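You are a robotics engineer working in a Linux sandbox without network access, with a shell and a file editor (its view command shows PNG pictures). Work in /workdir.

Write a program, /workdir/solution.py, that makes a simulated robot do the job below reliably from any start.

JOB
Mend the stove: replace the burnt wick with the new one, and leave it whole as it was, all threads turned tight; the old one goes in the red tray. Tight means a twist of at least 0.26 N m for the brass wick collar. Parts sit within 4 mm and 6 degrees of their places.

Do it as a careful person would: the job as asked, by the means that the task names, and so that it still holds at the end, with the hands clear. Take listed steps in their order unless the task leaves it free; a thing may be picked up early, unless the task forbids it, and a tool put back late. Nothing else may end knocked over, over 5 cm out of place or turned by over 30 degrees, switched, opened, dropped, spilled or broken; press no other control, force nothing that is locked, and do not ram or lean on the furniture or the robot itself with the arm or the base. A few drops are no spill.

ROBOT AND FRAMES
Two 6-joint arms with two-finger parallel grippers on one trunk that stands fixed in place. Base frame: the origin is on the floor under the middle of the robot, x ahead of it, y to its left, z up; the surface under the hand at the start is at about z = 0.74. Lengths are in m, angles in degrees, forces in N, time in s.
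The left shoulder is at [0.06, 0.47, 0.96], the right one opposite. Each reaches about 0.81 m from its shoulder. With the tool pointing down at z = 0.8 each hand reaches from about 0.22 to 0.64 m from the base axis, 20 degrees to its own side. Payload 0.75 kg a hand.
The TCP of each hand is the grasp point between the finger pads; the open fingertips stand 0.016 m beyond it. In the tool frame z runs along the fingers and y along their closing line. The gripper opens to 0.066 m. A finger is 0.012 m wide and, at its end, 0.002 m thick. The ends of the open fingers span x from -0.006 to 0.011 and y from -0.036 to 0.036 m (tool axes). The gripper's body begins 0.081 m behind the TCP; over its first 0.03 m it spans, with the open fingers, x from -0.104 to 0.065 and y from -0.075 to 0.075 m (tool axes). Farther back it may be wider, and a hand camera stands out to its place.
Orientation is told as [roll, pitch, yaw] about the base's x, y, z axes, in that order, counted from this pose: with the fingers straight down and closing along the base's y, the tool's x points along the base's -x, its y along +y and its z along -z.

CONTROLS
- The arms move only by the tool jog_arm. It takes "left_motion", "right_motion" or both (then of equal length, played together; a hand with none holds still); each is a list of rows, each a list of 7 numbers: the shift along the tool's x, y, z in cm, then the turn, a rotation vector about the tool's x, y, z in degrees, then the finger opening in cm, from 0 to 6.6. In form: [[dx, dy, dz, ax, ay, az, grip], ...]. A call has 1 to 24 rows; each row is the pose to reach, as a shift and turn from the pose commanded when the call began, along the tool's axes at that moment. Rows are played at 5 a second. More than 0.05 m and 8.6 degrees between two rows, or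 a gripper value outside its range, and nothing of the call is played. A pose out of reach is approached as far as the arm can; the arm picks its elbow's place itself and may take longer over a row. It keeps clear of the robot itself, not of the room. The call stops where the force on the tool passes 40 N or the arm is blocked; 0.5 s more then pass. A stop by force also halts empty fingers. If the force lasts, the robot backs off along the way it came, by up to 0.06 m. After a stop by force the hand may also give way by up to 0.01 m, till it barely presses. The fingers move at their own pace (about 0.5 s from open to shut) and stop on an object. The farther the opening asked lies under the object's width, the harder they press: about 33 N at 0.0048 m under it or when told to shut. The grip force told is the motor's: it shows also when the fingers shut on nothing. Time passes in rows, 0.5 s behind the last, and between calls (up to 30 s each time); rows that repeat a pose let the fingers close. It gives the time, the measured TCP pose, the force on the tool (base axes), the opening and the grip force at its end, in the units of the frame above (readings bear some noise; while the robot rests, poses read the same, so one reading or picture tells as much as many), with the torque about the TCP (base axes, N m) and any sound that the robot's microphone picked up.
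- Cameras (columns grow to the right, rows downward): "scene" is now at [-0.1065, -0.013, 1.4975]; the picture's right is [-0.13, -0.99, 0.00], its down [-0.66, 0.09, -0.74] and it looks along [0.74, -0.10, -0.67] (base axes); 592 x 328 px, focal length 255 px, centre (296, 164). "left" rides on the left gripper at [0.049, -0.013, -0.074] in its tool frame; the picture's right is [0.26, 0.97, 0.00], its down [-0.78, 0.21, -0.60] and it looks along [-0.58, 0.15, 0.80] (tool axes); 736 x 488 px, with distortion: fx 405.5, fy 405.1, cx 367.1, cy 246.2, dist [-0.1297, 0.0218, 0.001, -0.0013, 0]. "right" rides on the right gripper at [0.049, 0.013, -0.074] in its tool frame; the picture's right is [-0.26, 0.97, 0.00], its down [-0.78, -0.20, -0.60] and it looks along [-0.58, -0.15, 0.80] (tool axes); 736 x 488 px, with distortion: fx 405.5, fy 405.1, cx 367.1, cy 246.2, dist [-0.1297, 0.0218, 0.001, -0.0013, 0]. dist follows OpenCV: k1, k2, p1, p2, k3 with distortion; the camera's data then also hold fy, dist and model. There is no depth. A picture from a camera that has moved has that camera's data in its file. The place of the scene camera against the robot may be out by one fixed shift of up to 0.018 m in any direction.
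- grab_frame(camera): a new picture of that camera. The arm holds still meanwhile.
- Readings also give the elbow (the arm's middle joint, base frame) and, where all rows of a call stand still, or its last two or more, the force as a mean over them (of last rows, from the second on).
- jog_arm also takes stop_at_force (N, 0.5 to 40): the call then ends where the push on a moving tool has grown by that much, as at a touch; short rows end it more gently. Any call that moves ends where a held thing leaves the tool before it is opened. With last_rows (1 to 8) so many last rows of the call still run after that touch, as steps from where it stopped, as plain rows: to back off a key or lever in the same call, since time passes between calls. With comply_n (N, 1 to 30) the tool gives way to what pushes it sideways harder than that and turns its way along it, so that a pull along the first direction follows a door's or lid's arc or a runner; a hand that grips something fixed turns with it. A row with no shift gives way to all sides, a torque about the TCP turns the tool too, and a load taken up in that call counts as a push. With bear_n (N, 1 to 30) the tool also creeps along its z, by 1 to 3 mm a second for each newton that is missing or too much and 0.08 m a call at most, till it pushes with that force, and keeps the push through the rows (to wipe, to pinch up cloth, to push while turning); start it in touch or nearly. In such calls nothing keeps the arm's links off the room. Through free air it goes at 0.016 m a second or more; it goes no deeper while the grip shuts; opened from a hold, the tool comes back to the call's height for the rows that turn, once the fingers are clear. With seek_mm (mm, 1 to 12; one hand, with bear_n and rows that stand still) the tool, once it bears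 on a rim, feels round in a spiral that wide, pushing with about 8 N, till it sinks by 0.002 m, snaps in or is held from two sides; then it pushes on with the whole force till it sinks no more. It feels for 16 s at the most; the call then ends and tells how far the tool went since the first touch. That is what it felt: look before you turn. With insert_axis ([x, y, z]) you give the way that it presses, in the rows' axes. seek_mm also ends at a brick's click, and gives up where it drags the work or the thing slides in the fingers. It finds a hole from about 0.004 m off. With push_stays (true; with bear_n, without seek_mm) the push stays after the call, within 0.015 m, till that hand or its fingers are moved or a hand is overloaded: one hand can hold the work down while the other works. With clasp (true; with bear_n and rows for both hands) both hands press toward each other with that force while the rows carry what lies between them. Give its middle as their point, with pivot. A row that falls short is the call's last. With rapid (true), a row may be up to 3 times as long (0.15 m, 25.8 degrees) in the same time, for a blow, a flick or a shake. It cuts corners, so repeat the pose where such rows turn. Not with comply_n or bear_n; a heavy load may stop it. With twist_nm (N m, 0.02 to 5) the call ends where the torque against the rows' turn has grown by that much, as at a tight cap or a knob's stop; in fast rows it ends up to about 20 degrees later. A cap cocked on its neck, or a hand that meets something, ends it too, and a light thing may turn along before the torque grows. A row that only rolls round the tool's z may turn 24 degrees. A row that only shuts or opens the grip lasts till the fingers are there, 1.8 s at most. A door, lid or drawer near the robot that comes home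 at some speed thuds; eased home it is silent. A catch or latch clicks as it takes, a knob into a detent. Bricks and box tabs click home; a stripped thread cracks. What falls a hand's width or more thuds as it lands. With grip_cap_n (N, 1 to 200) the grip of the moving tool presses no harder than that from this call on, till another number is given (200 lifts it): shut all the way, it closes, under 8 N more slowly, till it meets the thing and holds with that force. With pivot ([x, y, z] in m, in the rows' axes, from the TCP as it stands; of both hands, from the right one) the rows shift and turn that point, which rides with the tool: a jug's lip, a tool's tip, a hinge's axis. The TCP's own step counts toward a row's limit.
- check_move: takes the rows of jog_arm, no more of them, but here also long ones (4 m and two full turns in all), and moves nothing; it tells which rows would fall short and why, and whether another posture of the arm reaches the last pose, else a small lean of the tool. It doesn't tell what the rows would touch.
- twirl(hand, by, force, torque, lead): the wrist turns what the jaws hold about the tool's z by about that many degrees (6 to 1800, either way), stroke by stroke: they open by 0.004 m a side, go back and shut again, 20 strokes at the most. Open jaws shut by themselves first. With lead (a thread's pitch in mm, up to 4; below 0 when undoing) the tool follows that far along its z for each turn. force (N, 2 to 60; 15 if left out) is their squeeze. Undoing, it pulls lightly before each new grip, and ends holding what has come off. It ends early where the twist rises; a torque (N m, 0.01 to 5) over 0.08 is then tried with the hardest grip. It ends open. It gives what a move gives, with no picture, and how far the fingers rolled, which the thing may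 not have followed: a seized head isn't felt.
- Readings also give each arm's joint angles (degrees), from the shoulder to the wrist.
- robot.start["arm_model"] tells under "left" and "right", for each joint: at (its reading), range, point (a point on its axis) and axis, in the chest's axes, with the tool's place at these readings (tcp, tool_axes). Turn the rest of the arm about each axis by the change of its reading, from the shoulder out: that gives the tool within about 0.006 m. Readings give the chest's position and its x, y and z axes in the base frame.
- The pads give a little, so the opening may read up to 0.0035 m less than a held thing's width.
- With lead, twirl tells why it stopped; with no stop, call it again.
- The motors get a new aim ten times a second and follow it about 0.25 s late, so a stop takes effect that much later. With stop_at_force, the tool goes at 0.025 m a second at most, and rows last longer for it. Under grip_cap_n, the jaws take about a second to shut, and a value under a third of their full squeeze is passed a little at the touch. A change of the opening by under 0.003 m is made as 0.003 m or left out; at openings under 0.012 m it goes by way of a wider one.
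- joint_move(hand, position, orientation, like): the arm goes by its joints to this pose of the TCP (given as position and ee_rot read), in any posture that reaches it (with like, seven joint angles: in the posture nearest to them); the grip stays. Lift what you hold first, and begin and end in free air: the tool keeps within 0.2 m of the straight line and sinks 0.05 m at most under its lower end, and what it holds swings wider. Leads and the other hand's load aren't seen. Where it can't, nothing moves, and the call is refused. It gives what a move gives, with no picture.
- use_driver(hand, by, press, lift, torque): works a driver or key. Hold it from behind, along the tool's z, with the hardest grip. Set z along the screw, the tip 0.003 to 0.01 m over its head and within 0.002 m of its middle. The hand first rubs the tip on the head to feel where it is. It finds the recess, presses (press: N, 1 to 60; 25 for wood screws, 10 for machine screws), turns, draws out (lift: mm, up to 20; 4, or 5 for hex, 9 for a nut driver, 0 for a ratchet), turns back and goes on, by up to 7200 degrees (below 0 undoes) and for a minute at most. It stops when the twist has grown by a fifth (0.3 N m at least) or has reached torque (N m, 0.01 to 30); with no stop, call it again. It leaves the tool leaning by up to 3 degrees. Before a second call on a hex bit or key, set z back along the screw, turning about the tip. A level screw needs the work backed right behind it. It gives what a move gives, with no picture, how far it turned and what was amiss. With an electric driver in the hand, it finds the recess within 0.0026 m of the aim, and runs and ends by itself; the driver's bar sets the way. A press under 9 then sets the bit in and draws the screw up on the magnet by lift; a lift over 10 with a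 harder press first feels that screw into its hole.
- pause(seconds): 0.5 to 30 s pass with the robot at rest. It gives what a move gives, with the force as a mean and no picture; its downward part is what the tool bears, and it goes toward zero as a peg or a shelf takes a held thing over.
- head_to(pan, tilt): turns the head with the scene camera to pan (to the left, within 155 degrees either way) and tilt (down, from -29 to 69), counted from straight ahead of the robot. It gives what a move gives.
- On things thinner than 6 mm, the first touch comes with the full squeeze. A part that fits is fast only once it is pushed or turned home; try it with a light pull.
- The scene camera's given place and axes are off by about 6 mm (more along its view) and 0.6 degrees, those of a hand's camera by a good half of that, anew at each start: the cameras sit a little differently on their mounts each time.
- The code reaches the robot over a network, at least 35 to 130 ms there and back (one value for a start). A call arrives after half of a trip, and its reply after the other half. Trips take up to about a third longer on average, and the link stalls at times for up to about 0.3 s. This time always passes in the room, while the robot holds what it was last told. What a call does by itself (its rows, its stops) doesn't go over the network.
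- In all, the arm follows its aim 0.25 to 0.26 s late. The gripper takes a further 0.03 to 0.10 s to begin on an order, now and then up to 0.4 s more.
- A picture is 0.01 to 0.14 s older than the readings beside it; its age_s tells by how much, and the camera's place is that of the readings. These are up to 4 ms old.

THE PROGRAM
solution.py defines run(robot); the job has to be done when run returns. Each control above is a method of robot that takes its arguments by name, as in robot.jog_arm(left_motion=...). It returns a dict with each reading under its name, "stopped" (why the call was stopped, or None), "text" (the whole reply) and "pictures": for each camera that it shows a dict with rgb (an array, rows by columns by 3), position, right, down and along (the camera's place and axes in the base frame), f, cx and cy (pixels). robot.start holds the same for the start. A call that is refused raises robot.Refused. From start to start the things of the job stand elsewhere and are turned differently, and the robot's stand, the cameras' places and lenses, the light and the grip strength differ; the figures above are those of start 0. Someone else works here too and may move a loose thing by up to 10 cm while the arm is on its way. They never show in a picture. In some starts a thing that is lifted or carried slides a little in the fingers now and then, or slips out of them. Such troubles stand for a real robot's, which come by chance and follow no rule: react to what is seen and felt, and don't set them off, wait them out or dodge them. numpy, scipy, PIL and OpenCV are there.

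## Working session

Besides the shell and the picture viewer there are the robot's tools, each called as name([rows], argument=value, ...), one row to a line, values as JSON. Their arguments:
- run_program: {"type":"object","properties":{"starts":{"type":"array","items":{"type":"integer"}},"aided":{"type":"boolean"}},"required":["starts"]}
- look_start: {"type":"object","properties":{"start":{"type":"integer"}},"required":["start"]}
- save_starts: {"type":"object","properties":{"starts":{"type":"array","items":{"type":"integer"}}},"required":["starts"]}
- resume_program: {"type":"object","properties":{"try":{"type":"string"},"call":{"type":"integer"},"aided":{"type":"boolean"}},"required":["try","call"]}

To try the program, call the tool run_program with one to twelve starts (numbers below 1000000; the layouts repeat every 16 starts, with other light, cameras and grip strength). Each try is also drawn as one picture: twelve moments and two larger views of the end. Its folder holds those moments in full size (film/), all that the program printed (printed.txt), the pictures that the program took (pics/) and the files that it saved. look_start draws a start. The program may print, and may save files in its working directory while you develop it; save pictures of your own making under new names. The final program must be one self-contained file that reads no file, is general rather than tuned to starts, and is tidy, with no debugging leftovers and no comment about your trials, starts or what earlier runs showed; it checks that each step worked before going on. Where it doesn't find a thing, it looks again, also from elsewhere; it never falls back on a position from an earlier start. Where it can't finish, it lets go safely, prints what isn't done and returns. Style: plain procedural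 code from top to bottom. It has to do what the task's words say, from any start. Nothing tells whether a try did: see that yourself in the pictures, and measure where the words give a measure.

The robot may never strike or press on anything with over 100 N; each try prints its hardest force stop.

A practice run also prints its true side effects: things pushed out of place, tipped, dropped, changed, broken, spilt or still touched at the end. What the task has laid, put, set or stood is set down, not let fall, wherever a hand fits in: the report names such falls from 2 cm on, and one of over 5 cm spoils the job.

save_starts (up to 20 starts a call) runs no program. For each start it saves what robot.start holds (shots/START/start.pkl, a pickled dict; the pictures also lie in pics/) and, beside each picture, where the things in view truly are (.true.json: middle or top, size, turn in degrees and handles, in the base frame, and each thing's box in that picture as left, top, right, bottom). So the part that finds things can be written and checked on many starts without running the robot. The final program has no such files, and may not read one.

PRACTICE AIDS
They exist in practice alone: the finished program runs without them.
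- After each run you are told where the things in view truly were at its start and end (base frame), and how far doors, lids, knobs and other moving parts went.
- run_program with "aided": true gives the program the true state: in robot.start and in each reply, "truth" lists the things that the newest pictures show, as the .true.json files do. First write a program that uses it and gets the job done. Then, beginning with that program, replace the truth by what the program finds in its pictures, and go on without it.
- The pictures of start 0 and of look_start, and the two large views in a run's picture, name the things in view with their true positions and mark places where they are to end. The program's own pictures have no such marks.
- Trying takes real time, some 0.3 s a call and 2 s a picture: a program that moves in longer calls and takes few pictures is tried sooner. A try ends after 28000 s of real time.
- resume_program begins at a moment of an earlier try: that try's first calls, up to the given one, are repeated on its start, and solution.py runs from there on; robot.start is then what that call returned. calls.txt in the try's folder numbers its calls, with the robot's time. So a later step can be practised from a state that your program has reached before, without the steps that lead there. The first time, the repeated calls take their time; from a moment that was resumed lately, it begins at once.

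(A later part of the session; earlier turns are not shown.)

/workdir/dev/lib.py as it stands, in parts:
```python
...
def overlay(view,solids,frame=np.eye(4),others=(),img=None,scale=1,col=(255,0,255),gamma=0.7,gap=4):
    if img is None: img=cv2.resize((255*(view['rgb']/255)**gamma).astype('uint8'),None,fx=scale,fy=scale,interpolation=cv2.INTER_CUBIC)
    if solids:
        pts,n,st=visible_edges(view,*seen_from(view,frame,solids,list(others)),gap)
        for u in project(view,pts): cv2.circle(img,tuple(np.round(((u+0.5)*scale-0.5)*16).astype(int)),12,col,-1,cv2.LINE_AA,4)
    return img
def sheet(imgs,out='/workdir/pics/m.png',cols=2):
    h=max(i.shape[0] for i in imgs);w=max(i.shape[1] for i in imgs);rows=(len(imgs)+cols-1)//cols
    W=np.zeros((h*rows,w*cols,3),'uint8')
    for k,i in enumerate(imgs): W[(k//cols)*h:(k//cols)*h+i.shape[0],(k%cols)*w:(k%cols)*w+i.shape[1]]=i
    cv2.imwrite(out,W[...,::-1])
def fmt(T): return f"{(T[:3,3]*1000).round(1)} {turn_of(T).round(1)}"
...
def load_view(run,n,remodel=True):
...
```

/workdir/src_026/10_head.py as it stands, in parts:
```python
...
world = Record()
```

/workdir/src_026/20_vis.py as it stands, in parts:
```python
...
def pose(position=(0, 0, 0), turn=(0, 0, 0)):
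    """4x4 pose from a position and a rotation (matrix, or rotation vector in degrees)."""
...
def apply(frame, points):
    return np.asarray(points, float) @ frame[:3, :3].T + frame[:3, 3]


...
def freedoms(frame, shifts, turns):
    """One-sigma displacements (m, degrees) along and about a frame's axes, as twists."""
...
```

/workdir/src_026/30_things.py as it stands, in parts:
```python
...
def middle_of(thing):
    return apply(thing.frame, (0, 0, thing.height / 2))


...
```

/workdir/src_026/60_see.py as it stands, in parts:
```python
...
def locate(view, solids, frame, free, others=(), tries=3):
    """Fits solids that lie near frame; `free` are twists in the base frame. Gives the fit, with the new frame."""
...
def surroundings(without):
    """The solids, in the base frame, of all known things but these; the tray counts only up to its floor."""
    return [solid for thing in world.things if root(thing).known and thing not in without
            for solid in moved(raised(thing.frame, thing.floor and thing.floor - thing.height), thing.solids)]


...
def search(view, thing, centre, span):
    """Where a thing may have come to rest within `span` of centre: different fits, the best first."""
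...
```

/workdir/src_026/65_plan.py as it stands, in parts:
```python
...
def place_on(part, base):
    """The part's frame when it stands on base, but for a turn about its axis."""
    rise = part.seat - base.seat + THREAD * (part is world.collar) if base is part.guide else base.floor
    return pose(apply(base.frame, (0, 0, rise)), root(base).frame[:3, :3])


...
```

run_program(starts=[29,32,33,34,35,36,100,101,102,103,104,105], aided=true)

```text
start 29: the program ran to its end; ended at 956 s after 461 calls; force stops 0; side effects: none; picture: runs/026_start29/film.png
truly, at the start (base frame, m): new wick middle [0.582, 0.095, 0.763], turned 59.0 degrees; flame spreader middle [0.55, 0.25, 0.86], turned -90.0 degrees; burner cone middle [0.55, 0.25, 0.844], turned -90.0 degrees; stove chimney middle [0.55, 0.25, 0.85], turned -90.0 degrees; stove top plate middle [0.55, 0.25, 0.902], turned -90.0 degrees; iron pan rest middle [0.55, 0.25, 0.913], turned -90.0 degrees; stove scrap top [0.377, 0.055, 0.744], turned -91.0 degrees; red tray middle [0.377, 0.055, 0.755], turned -91.0 degrees; paraffin stove tank middle [0.539, 0.251, 0.799], turned -90.0 degrees
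truly, at the end (base frame, m): flame spreader middle [0.54, 0.246, 0.86], turned -98.0 degrees; burner cone middle [0.542, 0.246, 0.844], turned -98.0 degrees; stove chimney middle [0.542, 0.246, 0.85], turned -96.0 degrees; stove top plate middle [0.542, 0.247, 0.902], turned -101.0 degrees; iron pan rest middle [0.543, 0.248, 0.913], turned -98.0 degrees; burnt wick middle [0.38, 0.054, 0.767], turned -122.0 degrees; stove scrap top [0.378, 0.055, 0.744], turned -91.0 degrees; paraffin stove tank middle [0.53, 0.249, 0.799], turned -98.0 degrees
DROP pan rest 1
Trying again: the pan rest slipped out of the fingers.
DROP pan rest 14
Trying again: the pan rest slipped out of the fingers.
The stove is mended.

start 32: the program ran to its end; ended at 1082 s after 517 calls; force stops 0; side effects: none; picture: runs/026_start32/film.png
truly, at the start (base frame, m): new wick middle [0.382, 0.047, 0.763], turned -6.0 degrees; flame spreader middle [0.55, 0.15, 0.86], turned -90.0 degrees; burner cone middle [0.55, 0.15, 0.844], turned -90.0 degrees; stove chimney middle [0.55, 0.15, 0.85], turned -90.0 degrees; stove top plate middle [0.55, 0.15, 0.902], turned -90.0 degrees; iron pan rest middle [0.55, 0.15, 0.913], turned -90.0 degrees; stove scrap top [0.544, -0.225, 0.744], turned -123.0 degrees; paraffin stove tank middle [0.539, 0.151, 0.799], turned -90.0 degrees; red tray middle [0.544, -0.225, 0.755], turned -123.0 degrees
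truly, at the end (base frame, m): flame spreader middle [0.551, 0.152, 0.86], turned -95.0 degrees; burner cone middle [0.55, 0.154, 0.844], turned -93.0 degrees; stove chimney middle [0.551, 0.153, 0.85], turned -95.0 degrees; stove top plate middle [0.551, 0.153, 0.902], turned -117.0 degrees; iron pan rest middle [0.551, 0.154, 0.913], turned -93.0 degrees; burnt wick middle [0.576, -0.264, 0.767], turned -165.0 degrees; stove scrap top [0.579, -0.265, 0.744], turned -126.0 degrees; red tray middle [0.579, -0.265, 0.755], turned -126.0 degrees
DROP top plate 2
Trying again: the top plate slipped out of the fingers.
Trying again: the red tray is not where it was.
DROP chimney 12
Trying again: the chimney slipped out of the fingers.
The stove is mended.

start 33: the program ran to its end; ended at 469 s after 210 calls; force stops 0; side effects: none; picture: runs/026_start33/film.png
truly, at the start (base frame, m): new wick middle [0.537, 0.062, 0.763], turned 105.0 degrees; flame spreader middle [0.55, 0.25, 0.86], turned -90.0 degrees; burner cone middle [0.55, 0.25, 0.844], turned -90.0 degrees; stove chimney middle [0.55, 0.25, 0.85], turned -90.0 degrees; stove top plate middle [0.55, 0.25, 0.902], turned -90.0 degrees; iron pan rest middle [0.55, 0.25, 0.913], turned -90.0 degrees; stove scrap top [0.359, -0.046, 0.744], turned -51.0 degrees; red tray middle [0.359, -0.046, 0.755], turned -51.0 degrees; paraffin stove tank middle [0.539, 0.251, 0.799], turned -90.0 degrees
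truly, at the end (base frame, m): new wick middle [0.557, 0.135, 0.762], turned -149.0 degrees; flame spreader middle [0.39, 0.338, 0.76], turned -90.0 degrees; burner cone middle [0.463, 0.429, 0.781], turned -72.0 degrees; stove chimney middle [0.396, 0.647, 0.794], turned -28.0 degrees; stove top plate middle [0.619, 0.731, 0.75], turned -37.0 degrees; iron pan rest middle [0.599, 0.52, 0.754], turned -39.0 degrees; brass wick collar middle [0.36, 0.238, 0.765], turned -127.0 degrees; burnt wick middle [0.361, -0.049, 0.767], turned -128.0 degrees; stove scrap top [0.359, -0.046, 0.744], turned -51.0 degrees; paraffin stove tank middle [0.539, 0.251, 0.799], turned -90.0 degrees
DROP wick collar 6
Trying again: the wick collar slipped out of the fingers.
DROP new wick 8
Trying again: the new wick slipped out of the fingers.
Stopped: the new wick cannot be brought to its place from where it is.
Not done: fitting the new wick, screwing the collar tight, putting the stove together.

start 34: the program ran to its end; ended at 993 s after 447 calls; force stops 0; side effects: none; picture: runs/026_start34/film.png
truly, at the start (base frame, m): new wick middle [0.328, 0.069, 0.763], turned 120.0 degrees; flame spreader middle [0.55, 0.25, 0.86], turned -90.0 degrees; burner cone middle [0.55, 0.25, 0.844], turned -90.0 degrees; stove chimney middle [0.55, 0.25, 0.85], turned -90.0 degrees; stove top plate middle [0.55, 0.25, 0.902], turned -90.0 degrees; iron pan rest middle [0.55, 0.25, 0.913], turned -90.0 degrees; stove scrap top [0.533, 0.032, 0.744], turned 96.0 degrees; red tray middle [0.533, 0.032, 0.755], turned 96.0 degrees; paraffin stove tank middle [0.538, 0.251, 0.799], turned -90.0 degrees
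truly, at the end (base frame, m): flame spreader middle [0.546, 0.249, 0.86], turned -93.0 degrees; burner cone middle [0.546, 0.249, 0.844], turned -94.0 degrees; stove chimney middle [0.545, 0.248, 0.85], turned -95.0 degrees; stove top plate middle [0.544, 0.249, 0.902], turned -92.0 degrees; iron pan rest middle [0.544, 0.25, 0.913], turned -94.0 degrees; burnt wick middle [0.536, 0.03, 0.767], turned -108.0 degrees; stove scrap top [0.534, 0.031, 0.744], turned 96.0 degrees; paraffin stove tank middle [0.535, 0.25, 0.799], turned -95.0 degrees
DROP pan rest 1
Trying again: the pan rest slipped out of the fingers.
DROP top plate 2
Trying again: the top plate slipped out of the fingers.
DROP chimney 12
Trying again: the chimney slipped out of the fingers.
DROP top plate 13
Trying again: the top plate slipped out of the fingers.
The stove is mended.

start 35: the program ran to its end; ended at 1014 s after 462 calls; force stops 0; side effects: none; picture: runs/026_start35/film.png
truly, at the start (base frame, m): new wick middle [0.313, 0.023, 0.763], turned 125.0 degrees; flame spreader middle [0.55, 0.2, 0.86], turned -90.0 degrees; burner cone middle [0.55, 0.2, 0.844], turned -90.0 degrees; stove chimney middle [0.55, 0.2, 0.85], turned -90.0 degrees; stove top plate middle [0.55, 0.2, 0.902], turned -90.0 degrees; iron pan rest middle [0.55, 0.2, 0.913], turned -90.0 degrees; stove scrap top [0.536, -0.007, 0.744], turned -55.0 degrees; paraffin stove tank middle [0.539, 0.201, 0.799], turned -90.0 degrees; red tray middle [0.536, -0.007, 0.755], turned -55.0 degrees
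truly, at the end (base frame, m): flame spreader middle [0.549, 0.199, 0.86], turned -90.0 degrees; burner cone middle [0.549, 0.201, 0.844], turned -95.0 degrees; stove chimney middle [0.549, 0.2, 0.85], turned -92.0 degrees; stove top plate middle [0.549, 0.2, 0.902], turned -88.0 degrees; iron pan rest middle [0.548, 0.2, 0.913], turned -91.0 degrees; burnt wick middle [0.55, 0.005, 0.766], turned -150.0 degrees; stove scrap top [0.536, -0.007, 0.744], turned -55.0 degrees; paraffin stove tank middle [0.537, 0.201, 0.799], turned -91.0 degrees
DROP top plate 2
Trying again: the top plate slipped out of the fingers.
DROP burnt wick 7
Trying again: the burnt wick slipped out of the fingers.
DROP burner cone 11
Trying again: the burner cone slipped out of the fingers.
Trying again: the top plate slipped out of the fingers.
The stove is mended.

start 36: the program ran to its end; ended at 1111 s after 509 calls; force stops 0; side effects: none; picture: runs/026_start36/film.png
truly, at the start (base frame, m): new wick middle [0.459, 0.044, 0.763], turned -76.0 degrees; flame spreader middle [0.55, 0.3, 0.86], turned -90.0 degrees; burner cone middle [0.55, 0.3, 0.844], turned -90.0 degrees; stove chimney middle [0.55, 0.3, 0.85], turned -90.0 degrees; stove top plate middle [0.55, 0.3, 0.902], turned -90.0 degrees; iron pan rest middle [0.55, 0.3, 0.913], turned -90.0 degrees; stove scrap top [0.604, -0.051, 0.744], turned -88.0 degrees; paraffin stove tank middle [0.538, 0.301, 0.799], turned -90.0 degrees; red tray middle [0.604, -0.051, 0.755], turned -88.0 degrees
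truly, at the end (base frame, m): flame spreader middle [0.549, 0.3, 0.86], turned 147.0 degrees; burner cone middle [0.55, 0.301, 0.844], turned -92.0 degrees; stove chimney middle [0.55, 0.3, 0.85], turned -89.0 degrees; stove top plate middle [0.55, 0.301, 0.902], turned -89.0 degrees; iron pan rest middle [0.55, 0.301, 0.913], turned -90.0 degrees; burnt wick middle [0.607, -0.045, 0.767], turned -128.0 degrees; stove scrap top [0.606, -0.049, 0.744], turned -88.0 degrees; paraffin stove tank middle [0.538, 0.301, 0.799], turned -91.0 degrees
DROP chimney 3
Trying again: the chimney slipped out of the fingers.
DROP flame spreader 5
Trying again: the flame spreader slipped out of the fingers.
DROP wick collar 6
Trying again: the wick collar slipped out of the fingers.
The stove is mended.

start 100: the program ran to its end; ended at 1628 s after 622 calls; force stops 0; side effects: none; picture: runs/026_start100/film.png
truly, at the start (base frame, m): new wick middle [0.459, 0.044, 0.763], turned -76.0 degrees; flame spreader middle [0.55, 0.3, 0.86], turned -90.0 degrees; burner cone middle [0.55, 0.3, 0.844], turned -90.0 degrees; stove chimney middle [0.55, 0.3, 0.85], turned -90.0 degrees; stove top plate middle [0.55, 0.3, 0.902], turned -90.0 degrees; iron pan rest middle [0.55, 0.3, 0.913], turned -90.0 degrees; stove scrap top [0.604, -0.051, 0.744], turned -88.0 degrees; red tray middle [0.604, -0.051, 0.755], turned -88.0 degrees
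truly, at the end (base frame, m): new wick middle [0.548, 0.3, 0.838], turned -51.0 degrees; flame spreader middle [0.549, 0.298, 0.86], turned -89.0 degrees; burner cone middle [0.208, 0.549, 0.774], turned -6.0 degrees; stove chimney middle [0.454, 0.712, 0.794], turned -110.0 degrees; stove top plate middle [0.631, 0.738, 0.75], turned -28.0 degrees; iron pan rest middle [0.579, 0.54, 0.754], turned -37.0 degrees; brass wick collar middle [0.548, 0.299, 0.829], turned -61.0 degrees; burnt wick middle [0.605, -0.049, 0.767], turned -128.0 degrees; stove scrap top [0.607, -0.049, 0.744], turned -88.0 degrees; paraffin stove tank middle [0.537, 0.301, 0.799], turned -93.0 degrees
DROP top plate 2
Trying again: the top plate slipped out of the fingers.
Trying again: the top plate is not where it should be.
DROP burner cone 11
Trying again: the burner cone slipped out of the fingers.
Trying again: the fingers did not close on the burner cone as they should.
Trying again: the fingers did not close on the burner cone as they should.
Trying again: the fingers did not close on the burner cone as they should.
Trying again: the fingers did not close on the burner cone as they should.
Trying again: the burner cone is not where it should be.
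Stopped: the burner cone is nowhere to be found.
Not done: putting the stove together.

start 101: the program ran to its end; ended at 652 s after 242 calls; force stops 0; side effects: stove guide is still touched; picture: runs/026_start101/film.png
truly, at the start (base frame, m): new wick middle [0.387, 0.225, 0.763], turned 14.0 degrees; flame spreader middle [0.55, 0.3, 0.86], turned -90.0 degrees; burner cone middle [0.55, 0.3, 0.844], turned -90.0 degrees; stove chimney middle [0.55, 0.3, 0.85], turned -90.0 degrees; stove top plate middle [0.55, 0.3, 0.902], turned -90.0 degrees; iron pan rest middle [0.55, 0.3, 0.913], turned -90.0 degrees; stove scrap top [0.547, 0.028, 0.744], turned 112.0 degrees; red tray middle [0.547, 0.028, 0.755], turned 112.0 degrees; paraffin stove tank middle [0.538, 0.301, 0.799], turned -90.0 degrees
truly, at the end (base frame, m): new wick middle [0.382, 0.216, 0.763], turned 18.0 degrees; flame spreader middle [0.39, 0.392, 0.76], turned -82.0 degrees; burner cone middle [0.35, 0.561, 0.781], turned -60.0 degrees; stove chimney middle [0.419, 0.742, 0.794], turned -26.0 degrees; stove top plate middle [0.578, 0.562, 0.75], turned -55.0 degrees; iron pan rest middle [0.33, 0.078, 0.754], turned -101.0 degrees; brass wick collar middle [0.202, 0.374, 0.768], turned -167.0 degrees; burnt wick middle [0.549, 0.299, 0.838], turned -88.0 degrees; stove scrap top [0.547, 0.028, 0.744], turned 112.0 degrees; paraffin stove tank middle [0.538, 0.301, 0.799], turned -91.0 degrees
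DROP burner cone 4
Trying again: the burner cone slipped out of the fingers.
DROP wick collar 6
Trying again: the wick collar slipped out of the fingers.
Stopped: the wick collar is nowhere to be found.
Not done: taking the stove apart, putting the burnt wick in the red tray, fitting the new wick, screwing the collar tight, putting the stove together.

start 102: the program ran to its end; ended at 1019 s after 495 calls; force stops 0; side effects: none; picture: runs/026_start102/film.png
truly, at the start (base frame, m): new wick middle [0.599, 0.053, 0.763], turned 166.0 degrees; flame spreader middle [0.55, 0.2, 0.86], turned -90.0 degrees; burner cone middle [0.55, 0.2, 0.844], turned -90.0 degrees; stove chimney middle [0.55, 0.2, 0.85], turned -90.0 degrees; stove top plate middle [0.55, 0.2, 0.902], turned -90.0 degrees; iron pan rest middle [0.55, 0.2, 0.913], turned -90.0 degrees; stove scrap top [0.536, -0.078, 0.744], turned -57.0 degrees; red tray middle [0.536, -0.078, 0.755], turned -57.0 degrees; paraffin stove tank middle [0.538, 0.201, 0.799], turned -90.0 degrees
truly, at the end (base frame, m): flame spreader middle [0.544, 0.196, 0.86], turned -97.0 degrees; burner cone middle [0.545, 0.196, 0.844], turned -96.0 degrees; stove chimney middle [0.544, 0.196, 0.85], turned -99.0 degrees; stove top plate middle [0.545, 0.197, 0.902], turned -105.0 degrees; iron pan rest middle [0.546, 0.197, 0.913], turned -97.0 degrees; burnt wick middle [0.536, -0.074, 0.767], turned -107.0 degrees; stove scrap top [0.537, -0.079, 0.744], turned -57.0 degrees; paraffin stove tank middle [0.533, 0.199, 0.799], turned -97.0 degrees
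DROP top plate 2
Trying again: the top plate slipped out of the fingers.
DROP wick collar 9
Trying again: the wick collar slipped out of the fingers.
The stove is mended.

start 103: the program ran to its end; ended at 1331 s after 570 calls; force stops 0; side effects: none; picture: runs/026_start103/film.png
truly, at the start (base frame, m): new wick middle [0.387, 0.021, 0.763], turned 65.0 degrees; flame spreader middle [0.55, 0.25, 0.86], turned -90.0 degrees; burner cone middle [0.55, 0.25, 0.844], turned -90.0 degrees; stove chimney middle [0.55, 0.25, 0.85], turned -90.0 degrees; stove top plate middle [0.55, 0.25, 0.902], turned -90.0 degrees; iron pan rest middle [0.55, 0.25, 0.913], turned -90.0 degrees; stove scrap top [0.575, -0.007, 0.744], turned 57.0 degrees; paraffin stove tank middle [0.539, 0.251, 0.799], turned -90.0 degrees; red tray middle [0.575, -0.007, 0.755], turned 57.0 degrees
truly, at the end (base frame, m): flame spreader middle [0.546, 0.249, 0.86], turned -94.0 degrees; burner cone middle [0.544, 0.249, 0.844], turned -59.0 degrees; stove chimney middle [0.545, 0.25, 0.85], turned -93.0 degrees; stove top plate middle [0.545, 0.25, 0.902], turned -98.0 degrees; iron pan rest middle [0.544, 0.249, 0.913], turned -95.0 degrees; burnt wick middle [0.575, -0.008, 0.767], turned -79.0 degrees; stove scrap top [0.573, -0.006, 0.744], turned 57.0 degrees; paraffin stove tank middle [0.535, 0.252, 0.799], turned -96.0 degrees
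DROP pan rest 1
Trying again: the pan rest slipped out of the fingers.
DROP burner cone 4
Trying again: the burner cone slipped out of the fingers.
Trying again: the burner cone is not where it should be.
DROP burnt wick 7
Trying again: the left arm was stopped on its way.
The stove is mended.

start 104: the program ran to its end; ended at 90 s after 29 calls; force stops 0; side effects: none; picture: runs/026_start104/film.png
truly, at the start (base frame, m): new wick middle [0.348, 0.071, 0.763], turned -36.0 degrees; flame spreader middle [0.55, 0.3, 0.86], turned -90.0 degrees; burner cone middle [0.55, 0.3, 0.844], turned -90.0 degrees; stove chimney middle [0.55, 0.3, 0.85], turned -90.0 degrees; stove top plate middle [0.55, 0.3, 0.902], turned -90.0 degrees; iron pan rest middle [0.55, 0.3, 0.913], turned -90.0 degrees; stove scrap top [0.552, 0.035, 0.744], turned -113.0 degrees; red tray middle [0.552, 0.035, 0.755], turned -113.0 degrees; paraffin stove tank middle [0.538, 0.301, 0.799], turned -90.0 degrees
truly, at the end (base frame, m): new wick middle [0.348, 0.071, 0.763], turned -36.0 degrees; flame spreader middle [0.55, 0.3, 0.86], turned -90.0 degrees; burner cone middle [0.55, 0.3, 0.844], turned -90.0 degrees; stove chimney middle [0.55, 0.3, 0.85], turned -90.0 degrees; stove top plate middle [0.549, 0.301, 0.902], turned -90.0 degrees; iron pan rest middle [0.547, 0.301, 0.913], turned -90.0 degrees; stove scrap top [0.552, 0.035, 0.744], turned -113.0 degrees; paraffin stove tank middle [0.538, 0.301, 0.799], turned -90.0 degrees
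Trying again: the pan rest slipped out of the fingers.
Stopped: the pan rest cannot be brought to its place from where it is.
Not done: taking the stove apart, putting the burnt wick in the red tray, fitting the new wick, screwing the collar tight, putting the stove together.

start 105: the program ran to its end; ended at 1305 s after 573 calls; force stops 0; side effects: none; picture: runs/026_start105/film.png
truly, at the start (base frame, m): new wick middle [0.398, 0.026, 0.763], turned 147.0 degrees; flame spreader middle [0.55, 0.2, 0.86], turned -90.0 degrees; burner cone middle [0.55, 0.2, 0.844], turned -90.0 degrees; stove chimney middle [0.55, 0.2, 0.85], turned -90.0 degrees; stove top plate middle [0.55, 0.2, 0.902], turned -90.0 degrees; iron pan rest middle [0.55, 0.2, 0.913], turned -90.0 degrees; stove scrap top [0.581, 0.015, 0.744], turned 88.0 degrees
truly, at the end (base frame, m): flame spreader middle [0.549, 0.2, 0.86], turned -94.0 degrees; burner cone middle [0.55, 0.201, 0.844], turned -97.0 degrees; stove chimney middle [0.55, 0.198, 0.85], turned -92.0 degrees; stove top plate middle [0.551, 0.198, 0.902], turned -78.0 degrees; iron pan rest middle [0.559, 0.319, 0.814], turned -48.0 degrees; burnt wick middle [0.582, 0.011, 0.767], turned -63.0 degrees; stove scrap top [0.581, 0.014, 0.744], turned 88.0 degrees; paraffin stove tank middle [0.538, 0.202, 0.799], turned -92.0 degrees
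DROP burner cone 4
Trying again: the burner cone slipped out of the fingers.
DROP new wick 8
Trying again: the new wick slipped out of the fingers.
DROP top plate 13
Trying again: the top plate slipped out of the fingers.
Trying again: the top plate slipped out of the fingers.
DROP pan rest 14
Trying again: the pan rest slipped out of the fingers.
Stopped: the pan rest is nowhere to be found.
Not done: putting the stove together.
```

```bash
cd /workdir && cat runs/026_start104/dbg.txt | cut -c1-260 | tail -60
```

```text
  search(.,new wick,.,0.75) -> ['sh 0.66 li 0.63 n 30 [358.  88. 741.] tilt 0 yaw -0']
travel(left,.) ->  calls 1 p=[293.2 465.4 841.9] err=[ 0.1 -0.7  0. ] 0.2deg F=[0.9, 0.3, -0.1] Tz=0.0 gap=66.0 q6=5.7
look 2 left call 6
calibrate_mount(left) -> [ 51.6 -12.2 -78.5] [-31.3 -23.9  72.1]
travel(left,.) ->  calls 1 p=[438.  257.4 981.6] err=[ 0.6  0.3 -2.2] 0.3deg F=[-1.0, 0.5, -1.2] Tz=-0.02 gap=66.0 q6=48.4
look 3 left call 8
sight_stove(.,{'first': True}) -> sh 0.65 n 450 moved [-0. -0.  0.] [-0.  0.  0.] at [566.1 322.9 740.3] tilt 1.0 yaw -88.8 truth d=[ 28.  21. -27.] tilt 0 yaw -90.0
solve_calibration(left,.,.,0.0) -> miss 0.21 off [0.  0.  0.  3.1 0.1 0.3] shift [6.  8.2 1.6] stove [552.1 302.4 739.8] [0.  0.  1.4] mount [-0.  0. -0.] [ 0. -0. -0.]
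travel(left,.) ->  calls 1 p=[ 445.1  303.8 1013.3] err=[ 0.2  0.  -2.2] 0.3deg F=[1.4, -0.6, -0.3] Tz=-0.01 gap=66.0 q6=5.4
look 4 left call 10
sight_stove(.,{'first': False}) -> sh 0.65 n 411 moved [ 0.  0. -0.] [ 0. -0.  0.] at [552.1 302.4 739.8] tilt 0.0 yaw -88.6 truth d=[ 14.   1. -28.] tilt 0 yaw -90.0
solve_calibration(left,.,.,0.0) -> miss 0.25 off [ 0.    0.02 -0.04  3.23 -0.06 -1.22] shift [5.  9.7 1.2] stove [552.6 299.4 739.6] [ 0.   0.  -0.1] mount [-0.  -0.  -0.3] [ 0.1 -0.  -0. ]
travel(left,.) ->  calls 1 p=[389.6 320.2 957.2] err=[ 0.3 -0.7  0.1] 0.1deg F=[-0.9, -0.1, -1.0] Tz=0.0 gap=66.0 q6=12.3
look 5 left call 12
sight_stove(.,{'first': False}) -> sh 0.67 n 420 moved [ 0.  0. -0.] [ 0. -0.  0.] at [552.6 299.4 739.6] tilt 0.0 yaw -90.1 truth d=[ 15.  -2. -28.] tilt 0 yaw -90.0
solve_calibration(left,.,.,0.0) -> miss 0.29 off [ 0.   -0.05  0.15  3.17 -0.22 -1.62] shift [4.8 8.6 1.3] stove [552.3 297.9 739.8] [ 0.   0.  -0.5] mount [ 0.  -0.  -0.8] [ 0.1 -0.  -0. ]
travel(left,.) ->  calls 1 p=[438.  379.  986.9] err=[-0.4 -0.3 -1.6] 0.3deg F=[-1.2, 0.1, -0.5] Tz=-0.01 gap=66.0 q6=-36.5
look 6 left call 14
sight_stove(.,{'first': False}) -> sh 0.66 n 435 moved [ 0. -0.  0.] [-0.  0.  0.] at [552.3 297.9 739.8] tilt 0.0 yaw -90.5 truth d=[ 14.  -3. -28.] tilt 0 yaw -90.0
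solve_calibration(left,.,.,0.0) -> miss 0.32 off [-0.   -0.06  0.15  3.12 -0.32 -1.75] shift [3.8 8.9 0.9] stove [551.6 297.9 739.8] [ 0.   0.  -0.7] mount [-0. -0. -1.] [ 0.2 -0.   0. ]
travel(left,.) ->  calls 1 p=[500.7 430.2 985.1] err=[-0.9  0.1 -2. ] 0.5deg F=[-0.4, 0.4, -1.0] Tz=-0.01 gap=66.0 q6=-94.0
look 7 left call 16
sight_stove(.,{'first': False}) -> sh 0.66 n 378 moved [0. 0. 0.] [0. 0. 0.] at [551.6 297.9 739.8] tilt 0.0 yaw -90.7 truth d=[ 14.  -3. -28.] tilt 0 yaw -90.0
solve_calibration(left,.,.,0.0) -> miss 0.33 off [-0.   -0.09  0.18  3.14 -0.32 -1.67] shift [3.2 9.1 0.8] stove [551.1 298.2 739.8] [ 0.   0.  -0.6] mount [-0.  -0.  -0.9] [ 0.2 -0.   0. ]
try_to_bring(pan rest,.,30.0) [call 16 t 50 real 123]
  choose_pick(pan rest,table) -> left top lean 0 world lean 0 q [ 19.  30.  73.  -3.  77. -25.] cpu 24
  pick_up(left,pan rest,hold,.) [call 16 t 50 real 123]
    travel(left,.) ->  calls 1 p=[529.6 319.1 963.4] err=[-1.3  0.2 -2.3] 0.5deg F=[-3.4, 1.5, -1.6] Tz=-0.06 gap=29.9 q6=-25.3
    look 8 left call 18
    observe(.,tank,.,.,.) -> True sh 0.50 n 190 moved [-1.   0.2 -0.4] [ 0.   0.  -0.1] at [550.2 298.4 739.4] tilt 0.1 yaw -90.7 truth d=[ 12.  -3. -28.] tilt 0 yaw -90.0
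    observe(.,pan rest,.,.,{'least': 0.27}) -> True sh 0.48 n 85 moved [ 1.  -0.8 -1. ] [ 0.1 -0.   0. ] at [551.3 297.5 897.5] tilt 0.1 yaw -90.7 truth d=[ 1. -3. -2.] tilt 0 yaw -90.0
    come_in(left,.) [call 18 t 56 real 131]
      move(left,.) ->  calls 1 p=[532.7 318.1 952.6] err=[ 1.6  0.  -2. ] 0.1deg F=[3.7, -1.6, 1.4] Tz=-0.01 gap=29.9 q6=-25.1
      settle(left,0.002) ->  calls 1 p=[530.  318.2 953.2] err=[-1.   0.1 -1.3] 0.5deg F=[-1.0, 0.3, -0.4] Tz=-0.01 gap=29.9 q6=-25.1
      move(left,.) ->  calls 1 p=[530.6 318.5 922.9] err=[-0.4  0.3  0.3] 0.2deg F=[0.8, -1.1, -0.1] Tz=0.01 gap=29.9 q6=-25.1
      settle(left,0.0012,{'gains': [0.8]}) ->  calls 0 p=[530.6 318.5 922.9] err=[-0.4  0.3  0.3] 0.2deg F=[0.8, -1.1, -0.1] Tz=0.01 gap=29.9 q6=-25.1
      settle(left,0.0012,{'gains': (0.5, 0.35, 0.25, 0.25, 0.25)}) ->  calls 0 p=[530.6 318.5 922.9] err=[-0.4  0.3  0.3] 0.2deg F=[0.8, -1.1, -0.1] Tz=0.01 gap=29.9 q6=-25.1
    set_fingers(left,0.0,200.0) ->  calls 1 p=[530.8 318.6 922.9] err=[-0.3  0.4  0.4] 0.1deg F=[1.6, -0.5, -0.3] Tz=0.02 gap=7.5 q6=-25.1
    lift_off(left) [call 22 t 65 real 140]
  # 23 jog_arm stopped: stopped in row 7 (left hand): the held thing left the tool; the commanded pose is now the measured one {}
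      !! move(left,.,.,{'step': 0.007}) the pan rest slipped out of the fingers
  find(pan rest) [call 24 t 68 real 146]
    inspect(pan rest,.,0.16,0.32) [call 24 t 68 real 146]
      travel(left,.) ->  calls 1 p=[ 413.7  306.2 1104.3] err=[0.4 0.4 0.2] 0.2deg F=[0.6, 0.3, 0.4] Tz=-0.03 gap=66.0 q6=8.5
      look 9 left call 26
      observe(.,tank,.,.,.) -> True sh 0.71 n 271 moved [ 1.  -0.5 -1.2] [-0.2 -0.6  0.1] at [551.5 297.8 738.5] tilt 0.6 yaw -90.6 truth d=[ 13.  -3. -29.] tilt 0 yaw -90.0
      search(.,pan rest,.,0.16) -> ['sh 0.52 li 0.65 n 61 [551. 298. 895.] tilt 0 yaw -1', 'sh 0.42 li 0.52 n 41 [537. 299. 890.] tilt 54 yaw 122', 'sh 0.42 li 0.52 n 68 [542. 298. 900.] tilt 6 yaw 178']
      travel(left,.) ->  calls 1 p=[ 490.4  379.4 1037.4] err=[ 0.3  0.1 -0.9] 0.3deg F=[2.4, -0.4, 0.2] Tz=0.05 gap=66.0 q6=-54.2
      look 10 left call 28
      triangulate(pan rest,.,.,.) -> sh 0.81 0.70 [552. 302. 902.] tilt 1
      triangulate(pan rest,.,.,.) -> sh 0.36 0.24 [532. 301. 890.] tilt 56
      triangulate(pan rest,.,.,.) -> sh 0.43 0.36 [549. 298. 914.] tilt 5
      triangulate(pan rest,.,.,.) -> sh 0.39 0.34 [550. 301. 896.] tilt 170
      triangulate(pan rest,.,.,.) -> sh 0.39 0.35 [549. 297. 890.] tilt 179
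      triangulate(pan rest,.,.,.) -> sh 0.41 0.14 [549. 302. 901.] tilt 107
      note_found(pan rest,.) -> fallen True on None truth d=[  5.   1. -11.] tilt 0 yaw -90.0
    inspect(pan rest,.,0.16,0.32) -> True
  !! choose_pick(pan rest,table) the pan rest cannot be brought to its place from where it is
travel(left,.) ->  calls 1 p=[ 359.9  499.6 1050.3] err=[-0.3 -0.5  0.3] 0.3deg F=[1.3, 0.5, 0.2] Tz=-0.04 gap=66.0 q6=-3.4
END calls 29 t 90.2 real 182 cpu 37
```

```bash
cd /workdir && cat dev/t59.py; cat dev/lib.py; cat dev/cut.sh; cat dev/ed.py
```

```text
# sheet from several runs: RUN:N ...
exec(open('/workdir/dev/lib.py').read())
ims=[]
for a in sys.argv[2:]:
    run,n=a.split(':');v=load_view(run,int(n))
    print(a,{k.split()[-1]:(x['centre'],x.get('tilt')) for k,x in v['truth'].items() if 'centre' in x and sys.argv[1] in k})
    ims.append(cv2.resize(overlay(v,[]),(600,398)))
sheet(ims,cols=2 if len(ims)<5 else 3)
import glob,pickle,time,sys,json
for _f in sorted(glob.glob('/workdir/src/[1-8]*.py')): exec(compile(open(_f).read(),_f,'exec'))
np.set_printoptions(precision=4,suppress=True,linewidth=170)
def overlay(view,solids,frame=np.eye(4),others=(),img=None,scale=1,col=(255,0,255),gamma=0.7,gap=4):
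    if img is None: img=cv2.resize((255*(view['rgb']/255)**gamma).astype('uint8'),None,fx=scale,fy=scale,interpolation=cv2.INTER_CUBIC)
    if solids:
        pts,n,st=visible_edges(view,*seen_from(view,frame,solids,list(others)),gap)
        for u in project(view,pts): cv2.circle(img,tuple(np.round(((u+0.5)*scale-0.5)*16).astype(int)),12,col,-1,cv2.LINE_AA,4)
    return img
def sheet(imgs,out='/workdir/pics/m.png',cols=2):
    h=max(i.shape[0] for i in imgs);w=max(i.shape[1] for i in imgs);rows=(len(imgs)+cols-1)//cols
    W=np.zeros((h*rows,w*cols,3),'uint8')
    for k,i in enumerate(imgs): W[(k//cols)*h:(k//cols)*h+i.shape[0],(k%cols)*w:(k%cols)*w+i.shape[1]]=i
    cv2.imwrite(out,W[...,::-1])
def fmt(T): return f"{(T[:3,3]*1000).round(1)} {turn_of(T).round(1)}"
import io,types
class _U(pickle.Unpickler):
    def find_class(s,m,n): return Record if n=='Record' else super().find_class(m,n)
def load_view(run,n,remodel=True):
    d=pickle.load(open(f'/workdir/runs/{run}/v/{n:03d}.pkl','rb'))
    describe_things();fresh={t.name:t for t in world.things}
    vars(world).update(_U(io.BytesIO(d['world'])).load())
    if remodel:
        for t in world.things:
            for k in('solids','points','period','top','foot','lying'):
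                if hasattr(fresh[t.name],k) and (k in('solids','points','period') or not hasattr(t,k)): setattr(t,k,getattr(fresh[t.name],k))
        for a in world.arms.values():
            if hasattr(a,'chain'): a.links=a.chain
    v=prepare(d['pic']);v.update(pose=d['pose'],cover=d['cover'],truth=d['truth'],hand=d['hand'],call=d['call']);return v
#!/bin/bash
# usage: cut.sh run from-pattern to-pattern
awk -v a="$2" -v b="$3" 'index($0,a){f=1} f&&b!=""&&index($0,b)&&!index($0,a){exit} f' /workdir/runs/$1/dbg.txt | sed -e 's/  */ /g' -e 's/\[ /[/g' -e 's/left,//' -e 's/,\.//g' -e 's/ real [0-9]*//' | cut -c1-${4:-190}
def sub(path, a, b, count=1):
    path=path if path[0]=='/' else '/workdir/'+path
    s=open(path).read()
    assert s.count(a)>=1,(path,a)
    open(path,'w').write(s.replace(a,b) if count==0 else s.replace(a,b,count))
def between(path, a, b, new):
    path=path if path[0]=='/' else '/workdir/'+path
    s=open(path).read()
    i=s.index(a); j=s.index(b,i) if b else len(s)
    open(path,'w').write(s[:i]+new+s[j:])
```

```bash
cd /workdir && export OMP_NUM_THREADS=1 OPENBLAS_NUM_THREADS=1 && cat > dev/t70.py <<'E'
exec(open('/workdir/dev/lib.py').read())
run='026_start104'
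first=load_view(run,9);second=load_view(run,10)
part=world.rest
print(fmt(part.frame),fmt(world.plate.frame),fmt(place_on(part,part.guide)))
res=search(first,part,middle_of(part),0.16)
f=res[0]['frame'];print(fmt(f))
ims=[]
for view, other, scale in ((second, first, 3), (first, second, 1.5), (second, first, 1)):
    about = pose(apply(f, (0, 0, part.height / 2)), other['pose'][:3, :3])
    free = freedoms(about, (0.003, 0.003, 0.004 * scale), 2 * scale)
    result = locate(view, part.solids, f, free, surroundings([part]))
    f=result['frame'];print(fmt(f),result['share'],result['count'])
seat=place_on(part,part.guide)
for v in (first,second):
    r=locate(v,part.solids,seat,freedoms(seat,0.002,2),surroundings([part]));print('seat',fmt(r['frame']),r['share'],r['count'])
    ims.append(overlay(v,part.solids,f,surroundings([part])))
    ims.append(overlay(v,part.solids,r['frame'],surroundings([part])))
sheet(ims)
E
python dev/t70.py
```

```text
[550.9 298.2 894.5] [-0.1 -0.2 -0.9] [550.3 298.3 891.4] [ 0.   0.  -0.7] [550.3 298.3 898.4] [ 0.   0.  -0.7]
[550.9 298.2 894.5] [-0.1 -0.2 -0.9]
[553.1 300.2 885.5] [ 0.3  0.2 -0.8] 0.7369035555574951 19.896396000052366
[551.2 304.  886.3] [ 0.8 -0.1 -0.7] 0.8090360994542986 18.607830287448866
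[552.3 302.4 888.1] [ 0.9  0.4 -0.6] 0.7009076343920373 18.22359849419297
seat [549.6 298.3 896.6] [ 0.2  0.4 -0.4] 0.5336956863685504 62.976090991488945
seat [549.1 296.8 896.9] [ 0.1  0.1 -0.7] 0.5789945479390698 82.21722580734792
```

View /workdir/pics/m.png

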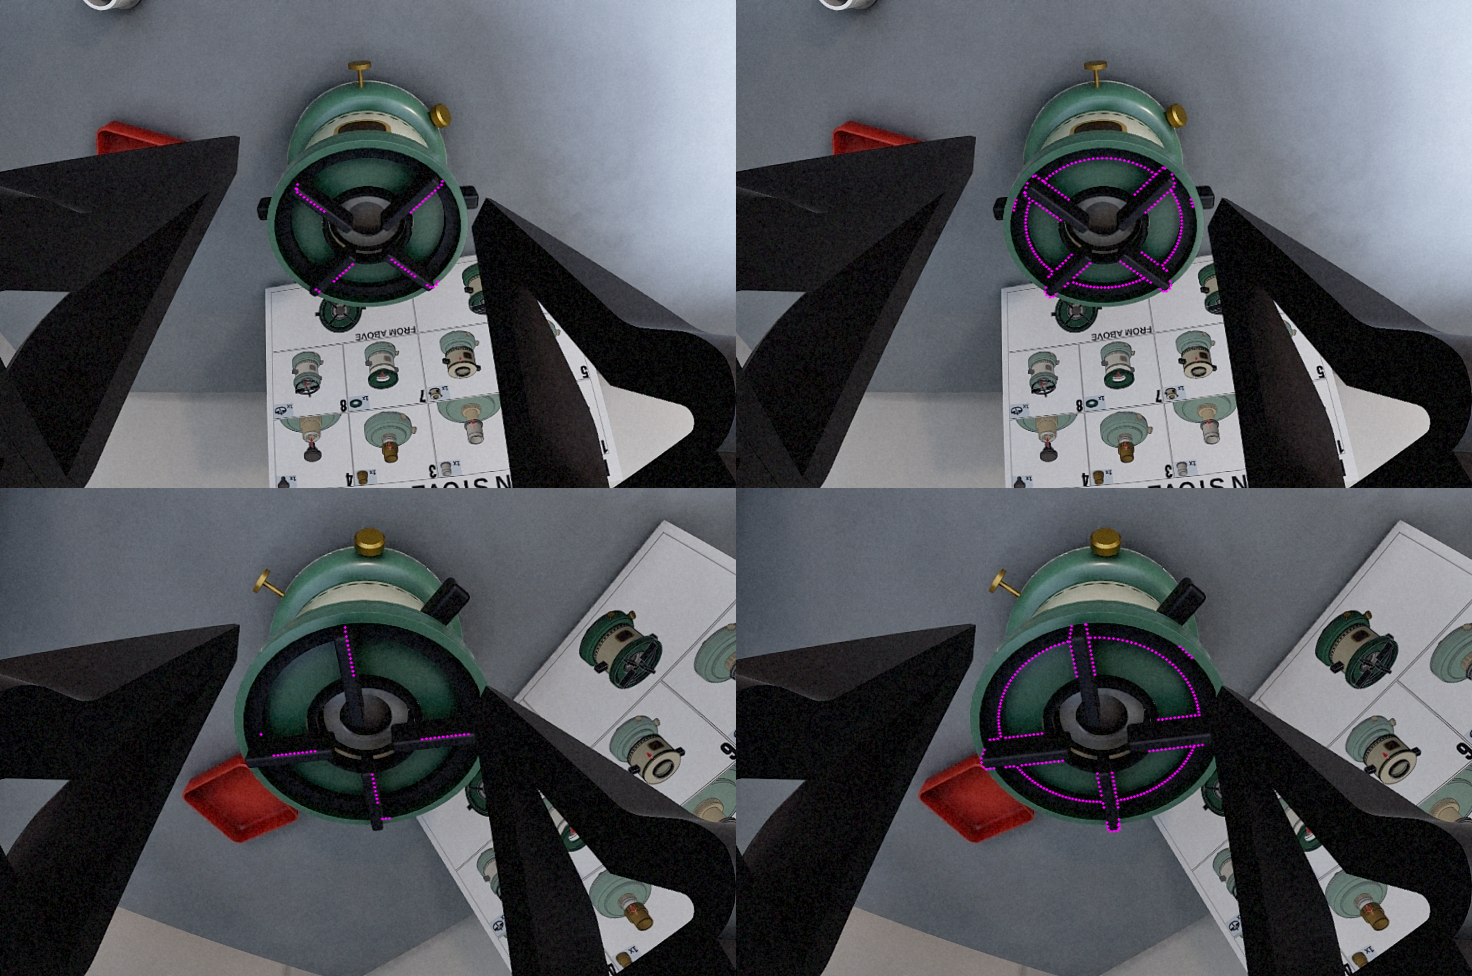

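```bash
cd /workdir && for r in 33 100 101 105; do echo "=== $r"; grep -n "DROP\|!!\|search(\|triangulate\|note_found\|choose_pick\|look \|inspect" runs/026_start$r/dbg.txt | awk -v n=$(grep -n DROP runs/026_start$r/dbg.txt | tail -1 | cut -d: -f1) -F: '$1>=n' | sed -e 's/  */ /g' | cut -c1-250 | head -48; done
```

```text
=== 33
393: DROP new wick at [537. 63. 758.] tcp [0.5542, 0.2011, 0.9142]
394: !! travel(left,.) the new wick slipped out of the fingers
396: inspect(new wick,.,0.16,0.32) [call 205 t 449 real 685]
398: look 40 left call 207
400: search(.,new wick,.,0.16) -> ['sh 0.58 li 0.53 n 23 [534. 174. 800.] tilt 94 yaw 152', 'sh 0.55 li 0.56 n 20 [558. 156. 760.] tilt 95 yaw 147', 'sh 0.39 li 0.63 n 26 [554. 106. 764.] tilt 96 yaw -96']
402: look 41 left call 209
403: triangulate(new wick,.,.,.) -> sh 0.52 0.54 [551. 147. 776.] tilt 98
404: triangulate(new wick,.,.,.) -> sh 0.55 0.62 [558. 133. 758.] tilt 95
405: triangulate(new wick,.,.,.) -> sh 0.41 0.41 [558. 128. 759.] tilt 91
406: triangulate(new wick,.,.,.) -> sh 0.36 0.36 [559. 132. 757.] tilt 93
407: note_found(new wick,.) -> fallen True on None truth d=[ 1. -2. -4.] tilt 95 yaw -149.0
408: inspect(new wick,.,0.16,0.32) -> True
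409: !! choose_pick(new wick,tank) the new wick cannot be brought to its place from where it is
=== 100
673: DROP burner cone at [425. 497. 741.] tcp [0.4273, 0.5033, 0.8405]
679: look 68 left call 389
684: !! move(left,.) the burner cone slipped out of the fingers
686: inspect(burner cone,.,0.16,0.32) [call 391 t 857 real 1278]
688: look 69 left call 393
690: search(.,burner cone,.,0.16) -> ['sh 0.47 li 0.50 n 23 [679. 278. 839.] tilt 128 yaw -143', 'sh 0.40 li 0.47 n 25 [560. 299. 859.] tilt 52 yaw 179', 'sh 0.38 li 0.48 n 19 [684. 275. 836.] tilt 133 yaw -110']
692: look 70 left call 395
693: triangulate(burner cone,.,.,.) -> sh 0.48 0.00 [708. 295. 813.] tilt 128
694: triangulate(burner cone,.,.,.) -> sh 0.27 0.00 [693. 298. 820.] tilt 132
695: triangulate(burner cone,.,.,.) -> sh 0.32 0.00 [661. 305. 846.] tilt 130
697: look 71 left call 397
698: triangulate(burner cone,.,.,.) -> sh 0.39 0.00 [529. 299. 882.] tilt 51
699: inspect(burner cone,.,0.16,0.32) -> False
701: look 72 scene call 400
702: search(.,burner cone,.,0.75) -> ['sh 0.46 li 0.42 n 19 [721. 270. 821.] tilt 179 yaw 180', 'sh 0.44 li 0.42 n 18 [570. -28. 822.] tilt 180 yaw -180']
703: inspect(burner cone,.,0.06,0.28) [call 400 t 880 real 1316]
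705: look 73 left call 402
707: search(.,burner cone,.,0.06) -> ['sh 0.44 li 0.30 n 12 [706. 360. 809.] tilt 103 yaw 105', 'sh 0.41 li 0.33 n 40 [534. 284. 949.] tilt 156 yaw 179']
709: look 74 left call 404
710: triangulate(burner cone,.,.,.) -> sh 0.46 0.06 [713. 322. 793.] tilt 103
712: look 75 left call 406
713: triangulate(burner cone,.,.,.) -> sh 0.37 0.00 [549. 287. 915.] tilt 156
714: inspect(burner cone,.,0.06,0.28) -> False
715: inspect(burner cone,.,0.06,0.28) [call 406 t 900 real 1342]
718: look 76 right call 409
720: search(.,burner cone,.,0.06) -> ['sh 0.64 li 0.45 n 44 [563. -27. 826.] tilt 114 yaw 117']
722: look 77 right call 411
723: triangulate(burner cone,.,.,.) -> sh 0.66 0.06 [557. -71. 816.] tilt 114
724: inspect(burner cone,.,0.06,0.28) -> False
726: look 78 scene call 414
727: search(.,burner cone,.,0.75) -> ['sh 0.46 li 0.41 n 20 [719. 282. 822.] tilt 179 yaw 180', 'sh 0.39 li 0.46 n 18 [569. -16. 822.] tilt 180 yaw -180']
728: inspect(burner cone,.,0.06,0.28) [call 414 t 924 real 1379]
730: look 79 left call 416
732: search(.,burner cone,.,0.06) -> ['sh 0.37 li 0.41 n 12 [737. 303. 781.] tilt 99 yaw -75', 'sh 0.45 li 0.29 n 14 [718. 365. 778.] tilt 96 yaw 87']
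734: look 80 left call 418
735: triangulate(burner cone,.,.,.) -> sh 0.39 0.19 [731. 340. 771.] tilt 99
736: triangulate(burner cone,.,.,.) -> sh 0.39 0.10 [728. 323. 765.] tilt 97
737: inspect(burner cone,.,0.06,0.28) -> False
738: inspect(burner cone,.,0.06,0.28) [call 418 t 941 real 1402]
741: look 81 right call 421
743: search(.,burner cone,.,0.06) -> ['sh 0.68 li 0.47 n 46 [565. -24. 824.] tilt 113 yaw 119', 'sh 0.38 li 0.44 n 27 [574. -25. 810.] tilt 94 yaw 76']
745: look 82 right call 423
746: triangulate(burner cone,.,.,.) -> sh 0.55 0.00 [559. -69. 820.] tilt 112
747: triangulate(burner cone,.,.,.) -> sh 0.36 0.20 [569. -64. 802.] tilt 94
748: inspect(burner cone,.,0.06,0.28) -> False
749: inspect(burner cone,.,0.16,0.34) [call 423 t 959 real 1429]
752: look 83 left call 426
754: search(.,burner cone,.,0.16) -> []
=== 101
314: DROP wick collar at [554. 304. 879.] tcp [0.4023, 0.2984, 0.8583]
315: !! travel(left,.) the wick collar slipped out of the fingers
317: inspect(wick collar,.,0.16,0.32) [call 182 t 407 real 645]
319: look 33 left call 184
321: search(.,wick collar,.,0.16) -> []
322: inspect(wick collar,.,0.16,0.32) -> False
324: look 34 scene call 187
325: search(.,wick collar,.,0.75) -> []
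326: look 35 scene call 189
327: search(.,wick collar,.,0.75) -> []
328: inspect(wick collar,.,0.16,0.34) [call 189 t 427 real 682]
330: look 36 left call 191
332: search(.,wick collar,.,0.16) -> []
333: inspect(wick collar,.,0.16,0.34) -> False
334: inspect(wick collar,.,0.16,0.34) [call 191 t 433 real 700]
336: look 37 left call 193
338: search(.,wick collar,.,0.16) -> ['sh 0.41 li 0.46 n 42 [570. 338. 855.] tilt 47 yaw 9', 'sh 0.37 li 0.48 n 21 [575. 303. 805.] tilt 56 yaw -180']
340: look 38 left call 195
341: triangulate(wick collar,.,.,.) -> sh 0.37 0.14 [585. 339. 873.] tilt 47
343: look 39 left call 197
344: triangulate(wick collar,.,.,.) -> sh 0.45 0.23 [560. 304. 810.] tilt 56
345: inspect(wick collar,.,0.16,0.34) -> False
346: inspect(wick collar,.,0.16,0.34) [call 197 t 460 real 740]
348: look 40 left call 199
350: search(.,wick collar,.,0.16) -> []
351: inspect(wick collar,.,0.16,0.34) -> False
352: inspect(wick collar,.,0.16,0.34) [call 199 t 464 real 754]
354: look 41 left call 201
356: search(.,wick collar,.,0.16) -> []
357: inspect(wick collar,.,0.16,0.34) -> False
358: inspect(wick collar,.,0.16,0.34) [call 201 t 476 real 776]
360: look 42 left call 203
362: search(.,wick collar,.,0.16) -> []
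363: inspect(wick collar,.,0.16,0.34) -> False
364: inspect(wick collar,.,0.16,0.34) [call 203 t 488 real 796]
366: look 43 left call 205
368: search(.,wick collar,.,0.16) -> []
369: inspect(wick collar,.,0.16,0.34) -> False
370: inspect(wick collar,.,0.16,0.34) [call 205 t 500 real 819]
372: look 44 left call 207
374: search(.,wick collar,.,0.16) -> []
375: inspect(wick collar,.,0.16,0.34) -> False
376: inspect(wick collar,.,0.16,0.34) [call 207 t 512 real 844]
378: look 45 left call 210
380: search(.,wick collar,.,0.16) -> []
381: inspect(wick collar,.,0.16,0.34) -> False
382: inspect(wick collar,.,0.16,0.34) [call 210 t 526 real 868]
384: look 46 left call 213
=== 105
863: DROP pan rest at [599. 470. 758.] tcp [0.5454, 0.294, 0.9663]
864: !! travel(left,.) the pan rest slipped out of the fingers
866: inspect(pan rest,.,0.16,0.32) [call 516 t 1089 real 1572]
868: look 86 left call 518
870: search(.,pan rest,.,0.16) -> ['sh 0.53 li 0.49 n 55 [551. 199. 915.] tilt 178 yaw -91']
872: look 87 left call 520
873: triangulate(pan rest,.,.,.) -> sh 0.41 0.42 [550. 200. 900.] tilt 178
874: inspect(pan rest,.,0.16,0.32) -> False
876: look 88 scene call 523
877: search(.,pan rest,.,0.75) -> []
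878: look 89 scene call 525
879: search(.,pan rest,.,0.75) -> []
880: inspect(pan rest,.,0.16,0.34) [call 525 t 1112 real 1604]
882: look 90 left call 527
884: search(.,pan rest,.,0.16) -> ['sh 0.41 li 0.51 n 61 [493. 246. 893.] tilt 180 yaw -3', 'sh 0.39 li 0.52 n 61 [477. 203. 893.] tilt 180 yaw 11', 'sh 0.44 li 0.46 n 20 [540. 205. 744.] tilt 1 yaw -7']
886: look 91 left call 529
887: triangulate(pan rest,.,.,.) -> sh 0.31 0.03 [483. 243. 890.] tilt 178
888: triangulate(pan rest,.,.,.) -> sh 0.39 0.00 [479. 202. 879.] tilt 180
890: look 92 left call 531
891: triangulate(pan rest,.,.,.) -> sh 0.56 0.43 [540. 210. 762.] tilt 7
892: inspect(pan rest,.,0.16,0.34) -> False
893: inspect(pan rest,.,0.16,0.34) [call 531 t 1133 real 1634]
895: look 93 left call 533
897: search(.,pan rest,.,0.16) -> ['sh 0.49 li 0.39 n 18 [529. 214. 772.] tilt 174 yaw 156']
899: look 94 left call 535
900: triangulate(pan rest,.,.,.) -> sh 0.25 0.31 [541. 216. 746.] tilt 178
901: inspect(pan rest,.,0.16,0.34) -> False
902: inspect(pan rest,.,0.16,0.34) [call 535 t 1150 real 1656]
904: look 95 left call 537
906: search(.,pan rest,.,0.16) -> []
907: inspect(pan rest,.,0.16,0.34) -> False
908: inspect(pan rest,.,0.16,0.34) [call 537 t 1155 real 1668]
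910: look 96 left call 539
912: search(.,pan rest,.,0.16) -> []
913: inspect(pan rest,.,0.16,0.34) -> False
914: inspect(pan rest,.,0.16,0.34) [call 539 t 1165 real 1684]
916: look 97 left call 541
918: search(.,pan rest,.,0.16) -> ['sh 0.51 li 0.65 n 32 [544. 198. 895.] tilt 3 yaw 27', 'sh 0.36 li 0.58 n 45 [708. 3. 764.] tilt 40 yaw -21']
920: look 98 left call 543
921: triangulate(pan rest,.,.,.) -> sh 0.53 0.08 [548. 193. 909.] tilt 3
923: look 99 left call 545
924: triangulate(pan rest,.,.,.) -> sh 0.37 0.18 [713. 3. 780.] tilt 38
925: inspect(pan rest,.,0.16,0.34) -> False
926: inspect(pan rest,.,0.16,0.34) [call 545 t 1193 real 1719]
928: look 100 left call 547
930: search(.,pan rest,.,0.16) -> []
931: inspect(pan rest,.,0.16,0.34) -> False
932: inspect(pan rest,.,0.16,0.34) [call 547 t 1198 real 1729]
```

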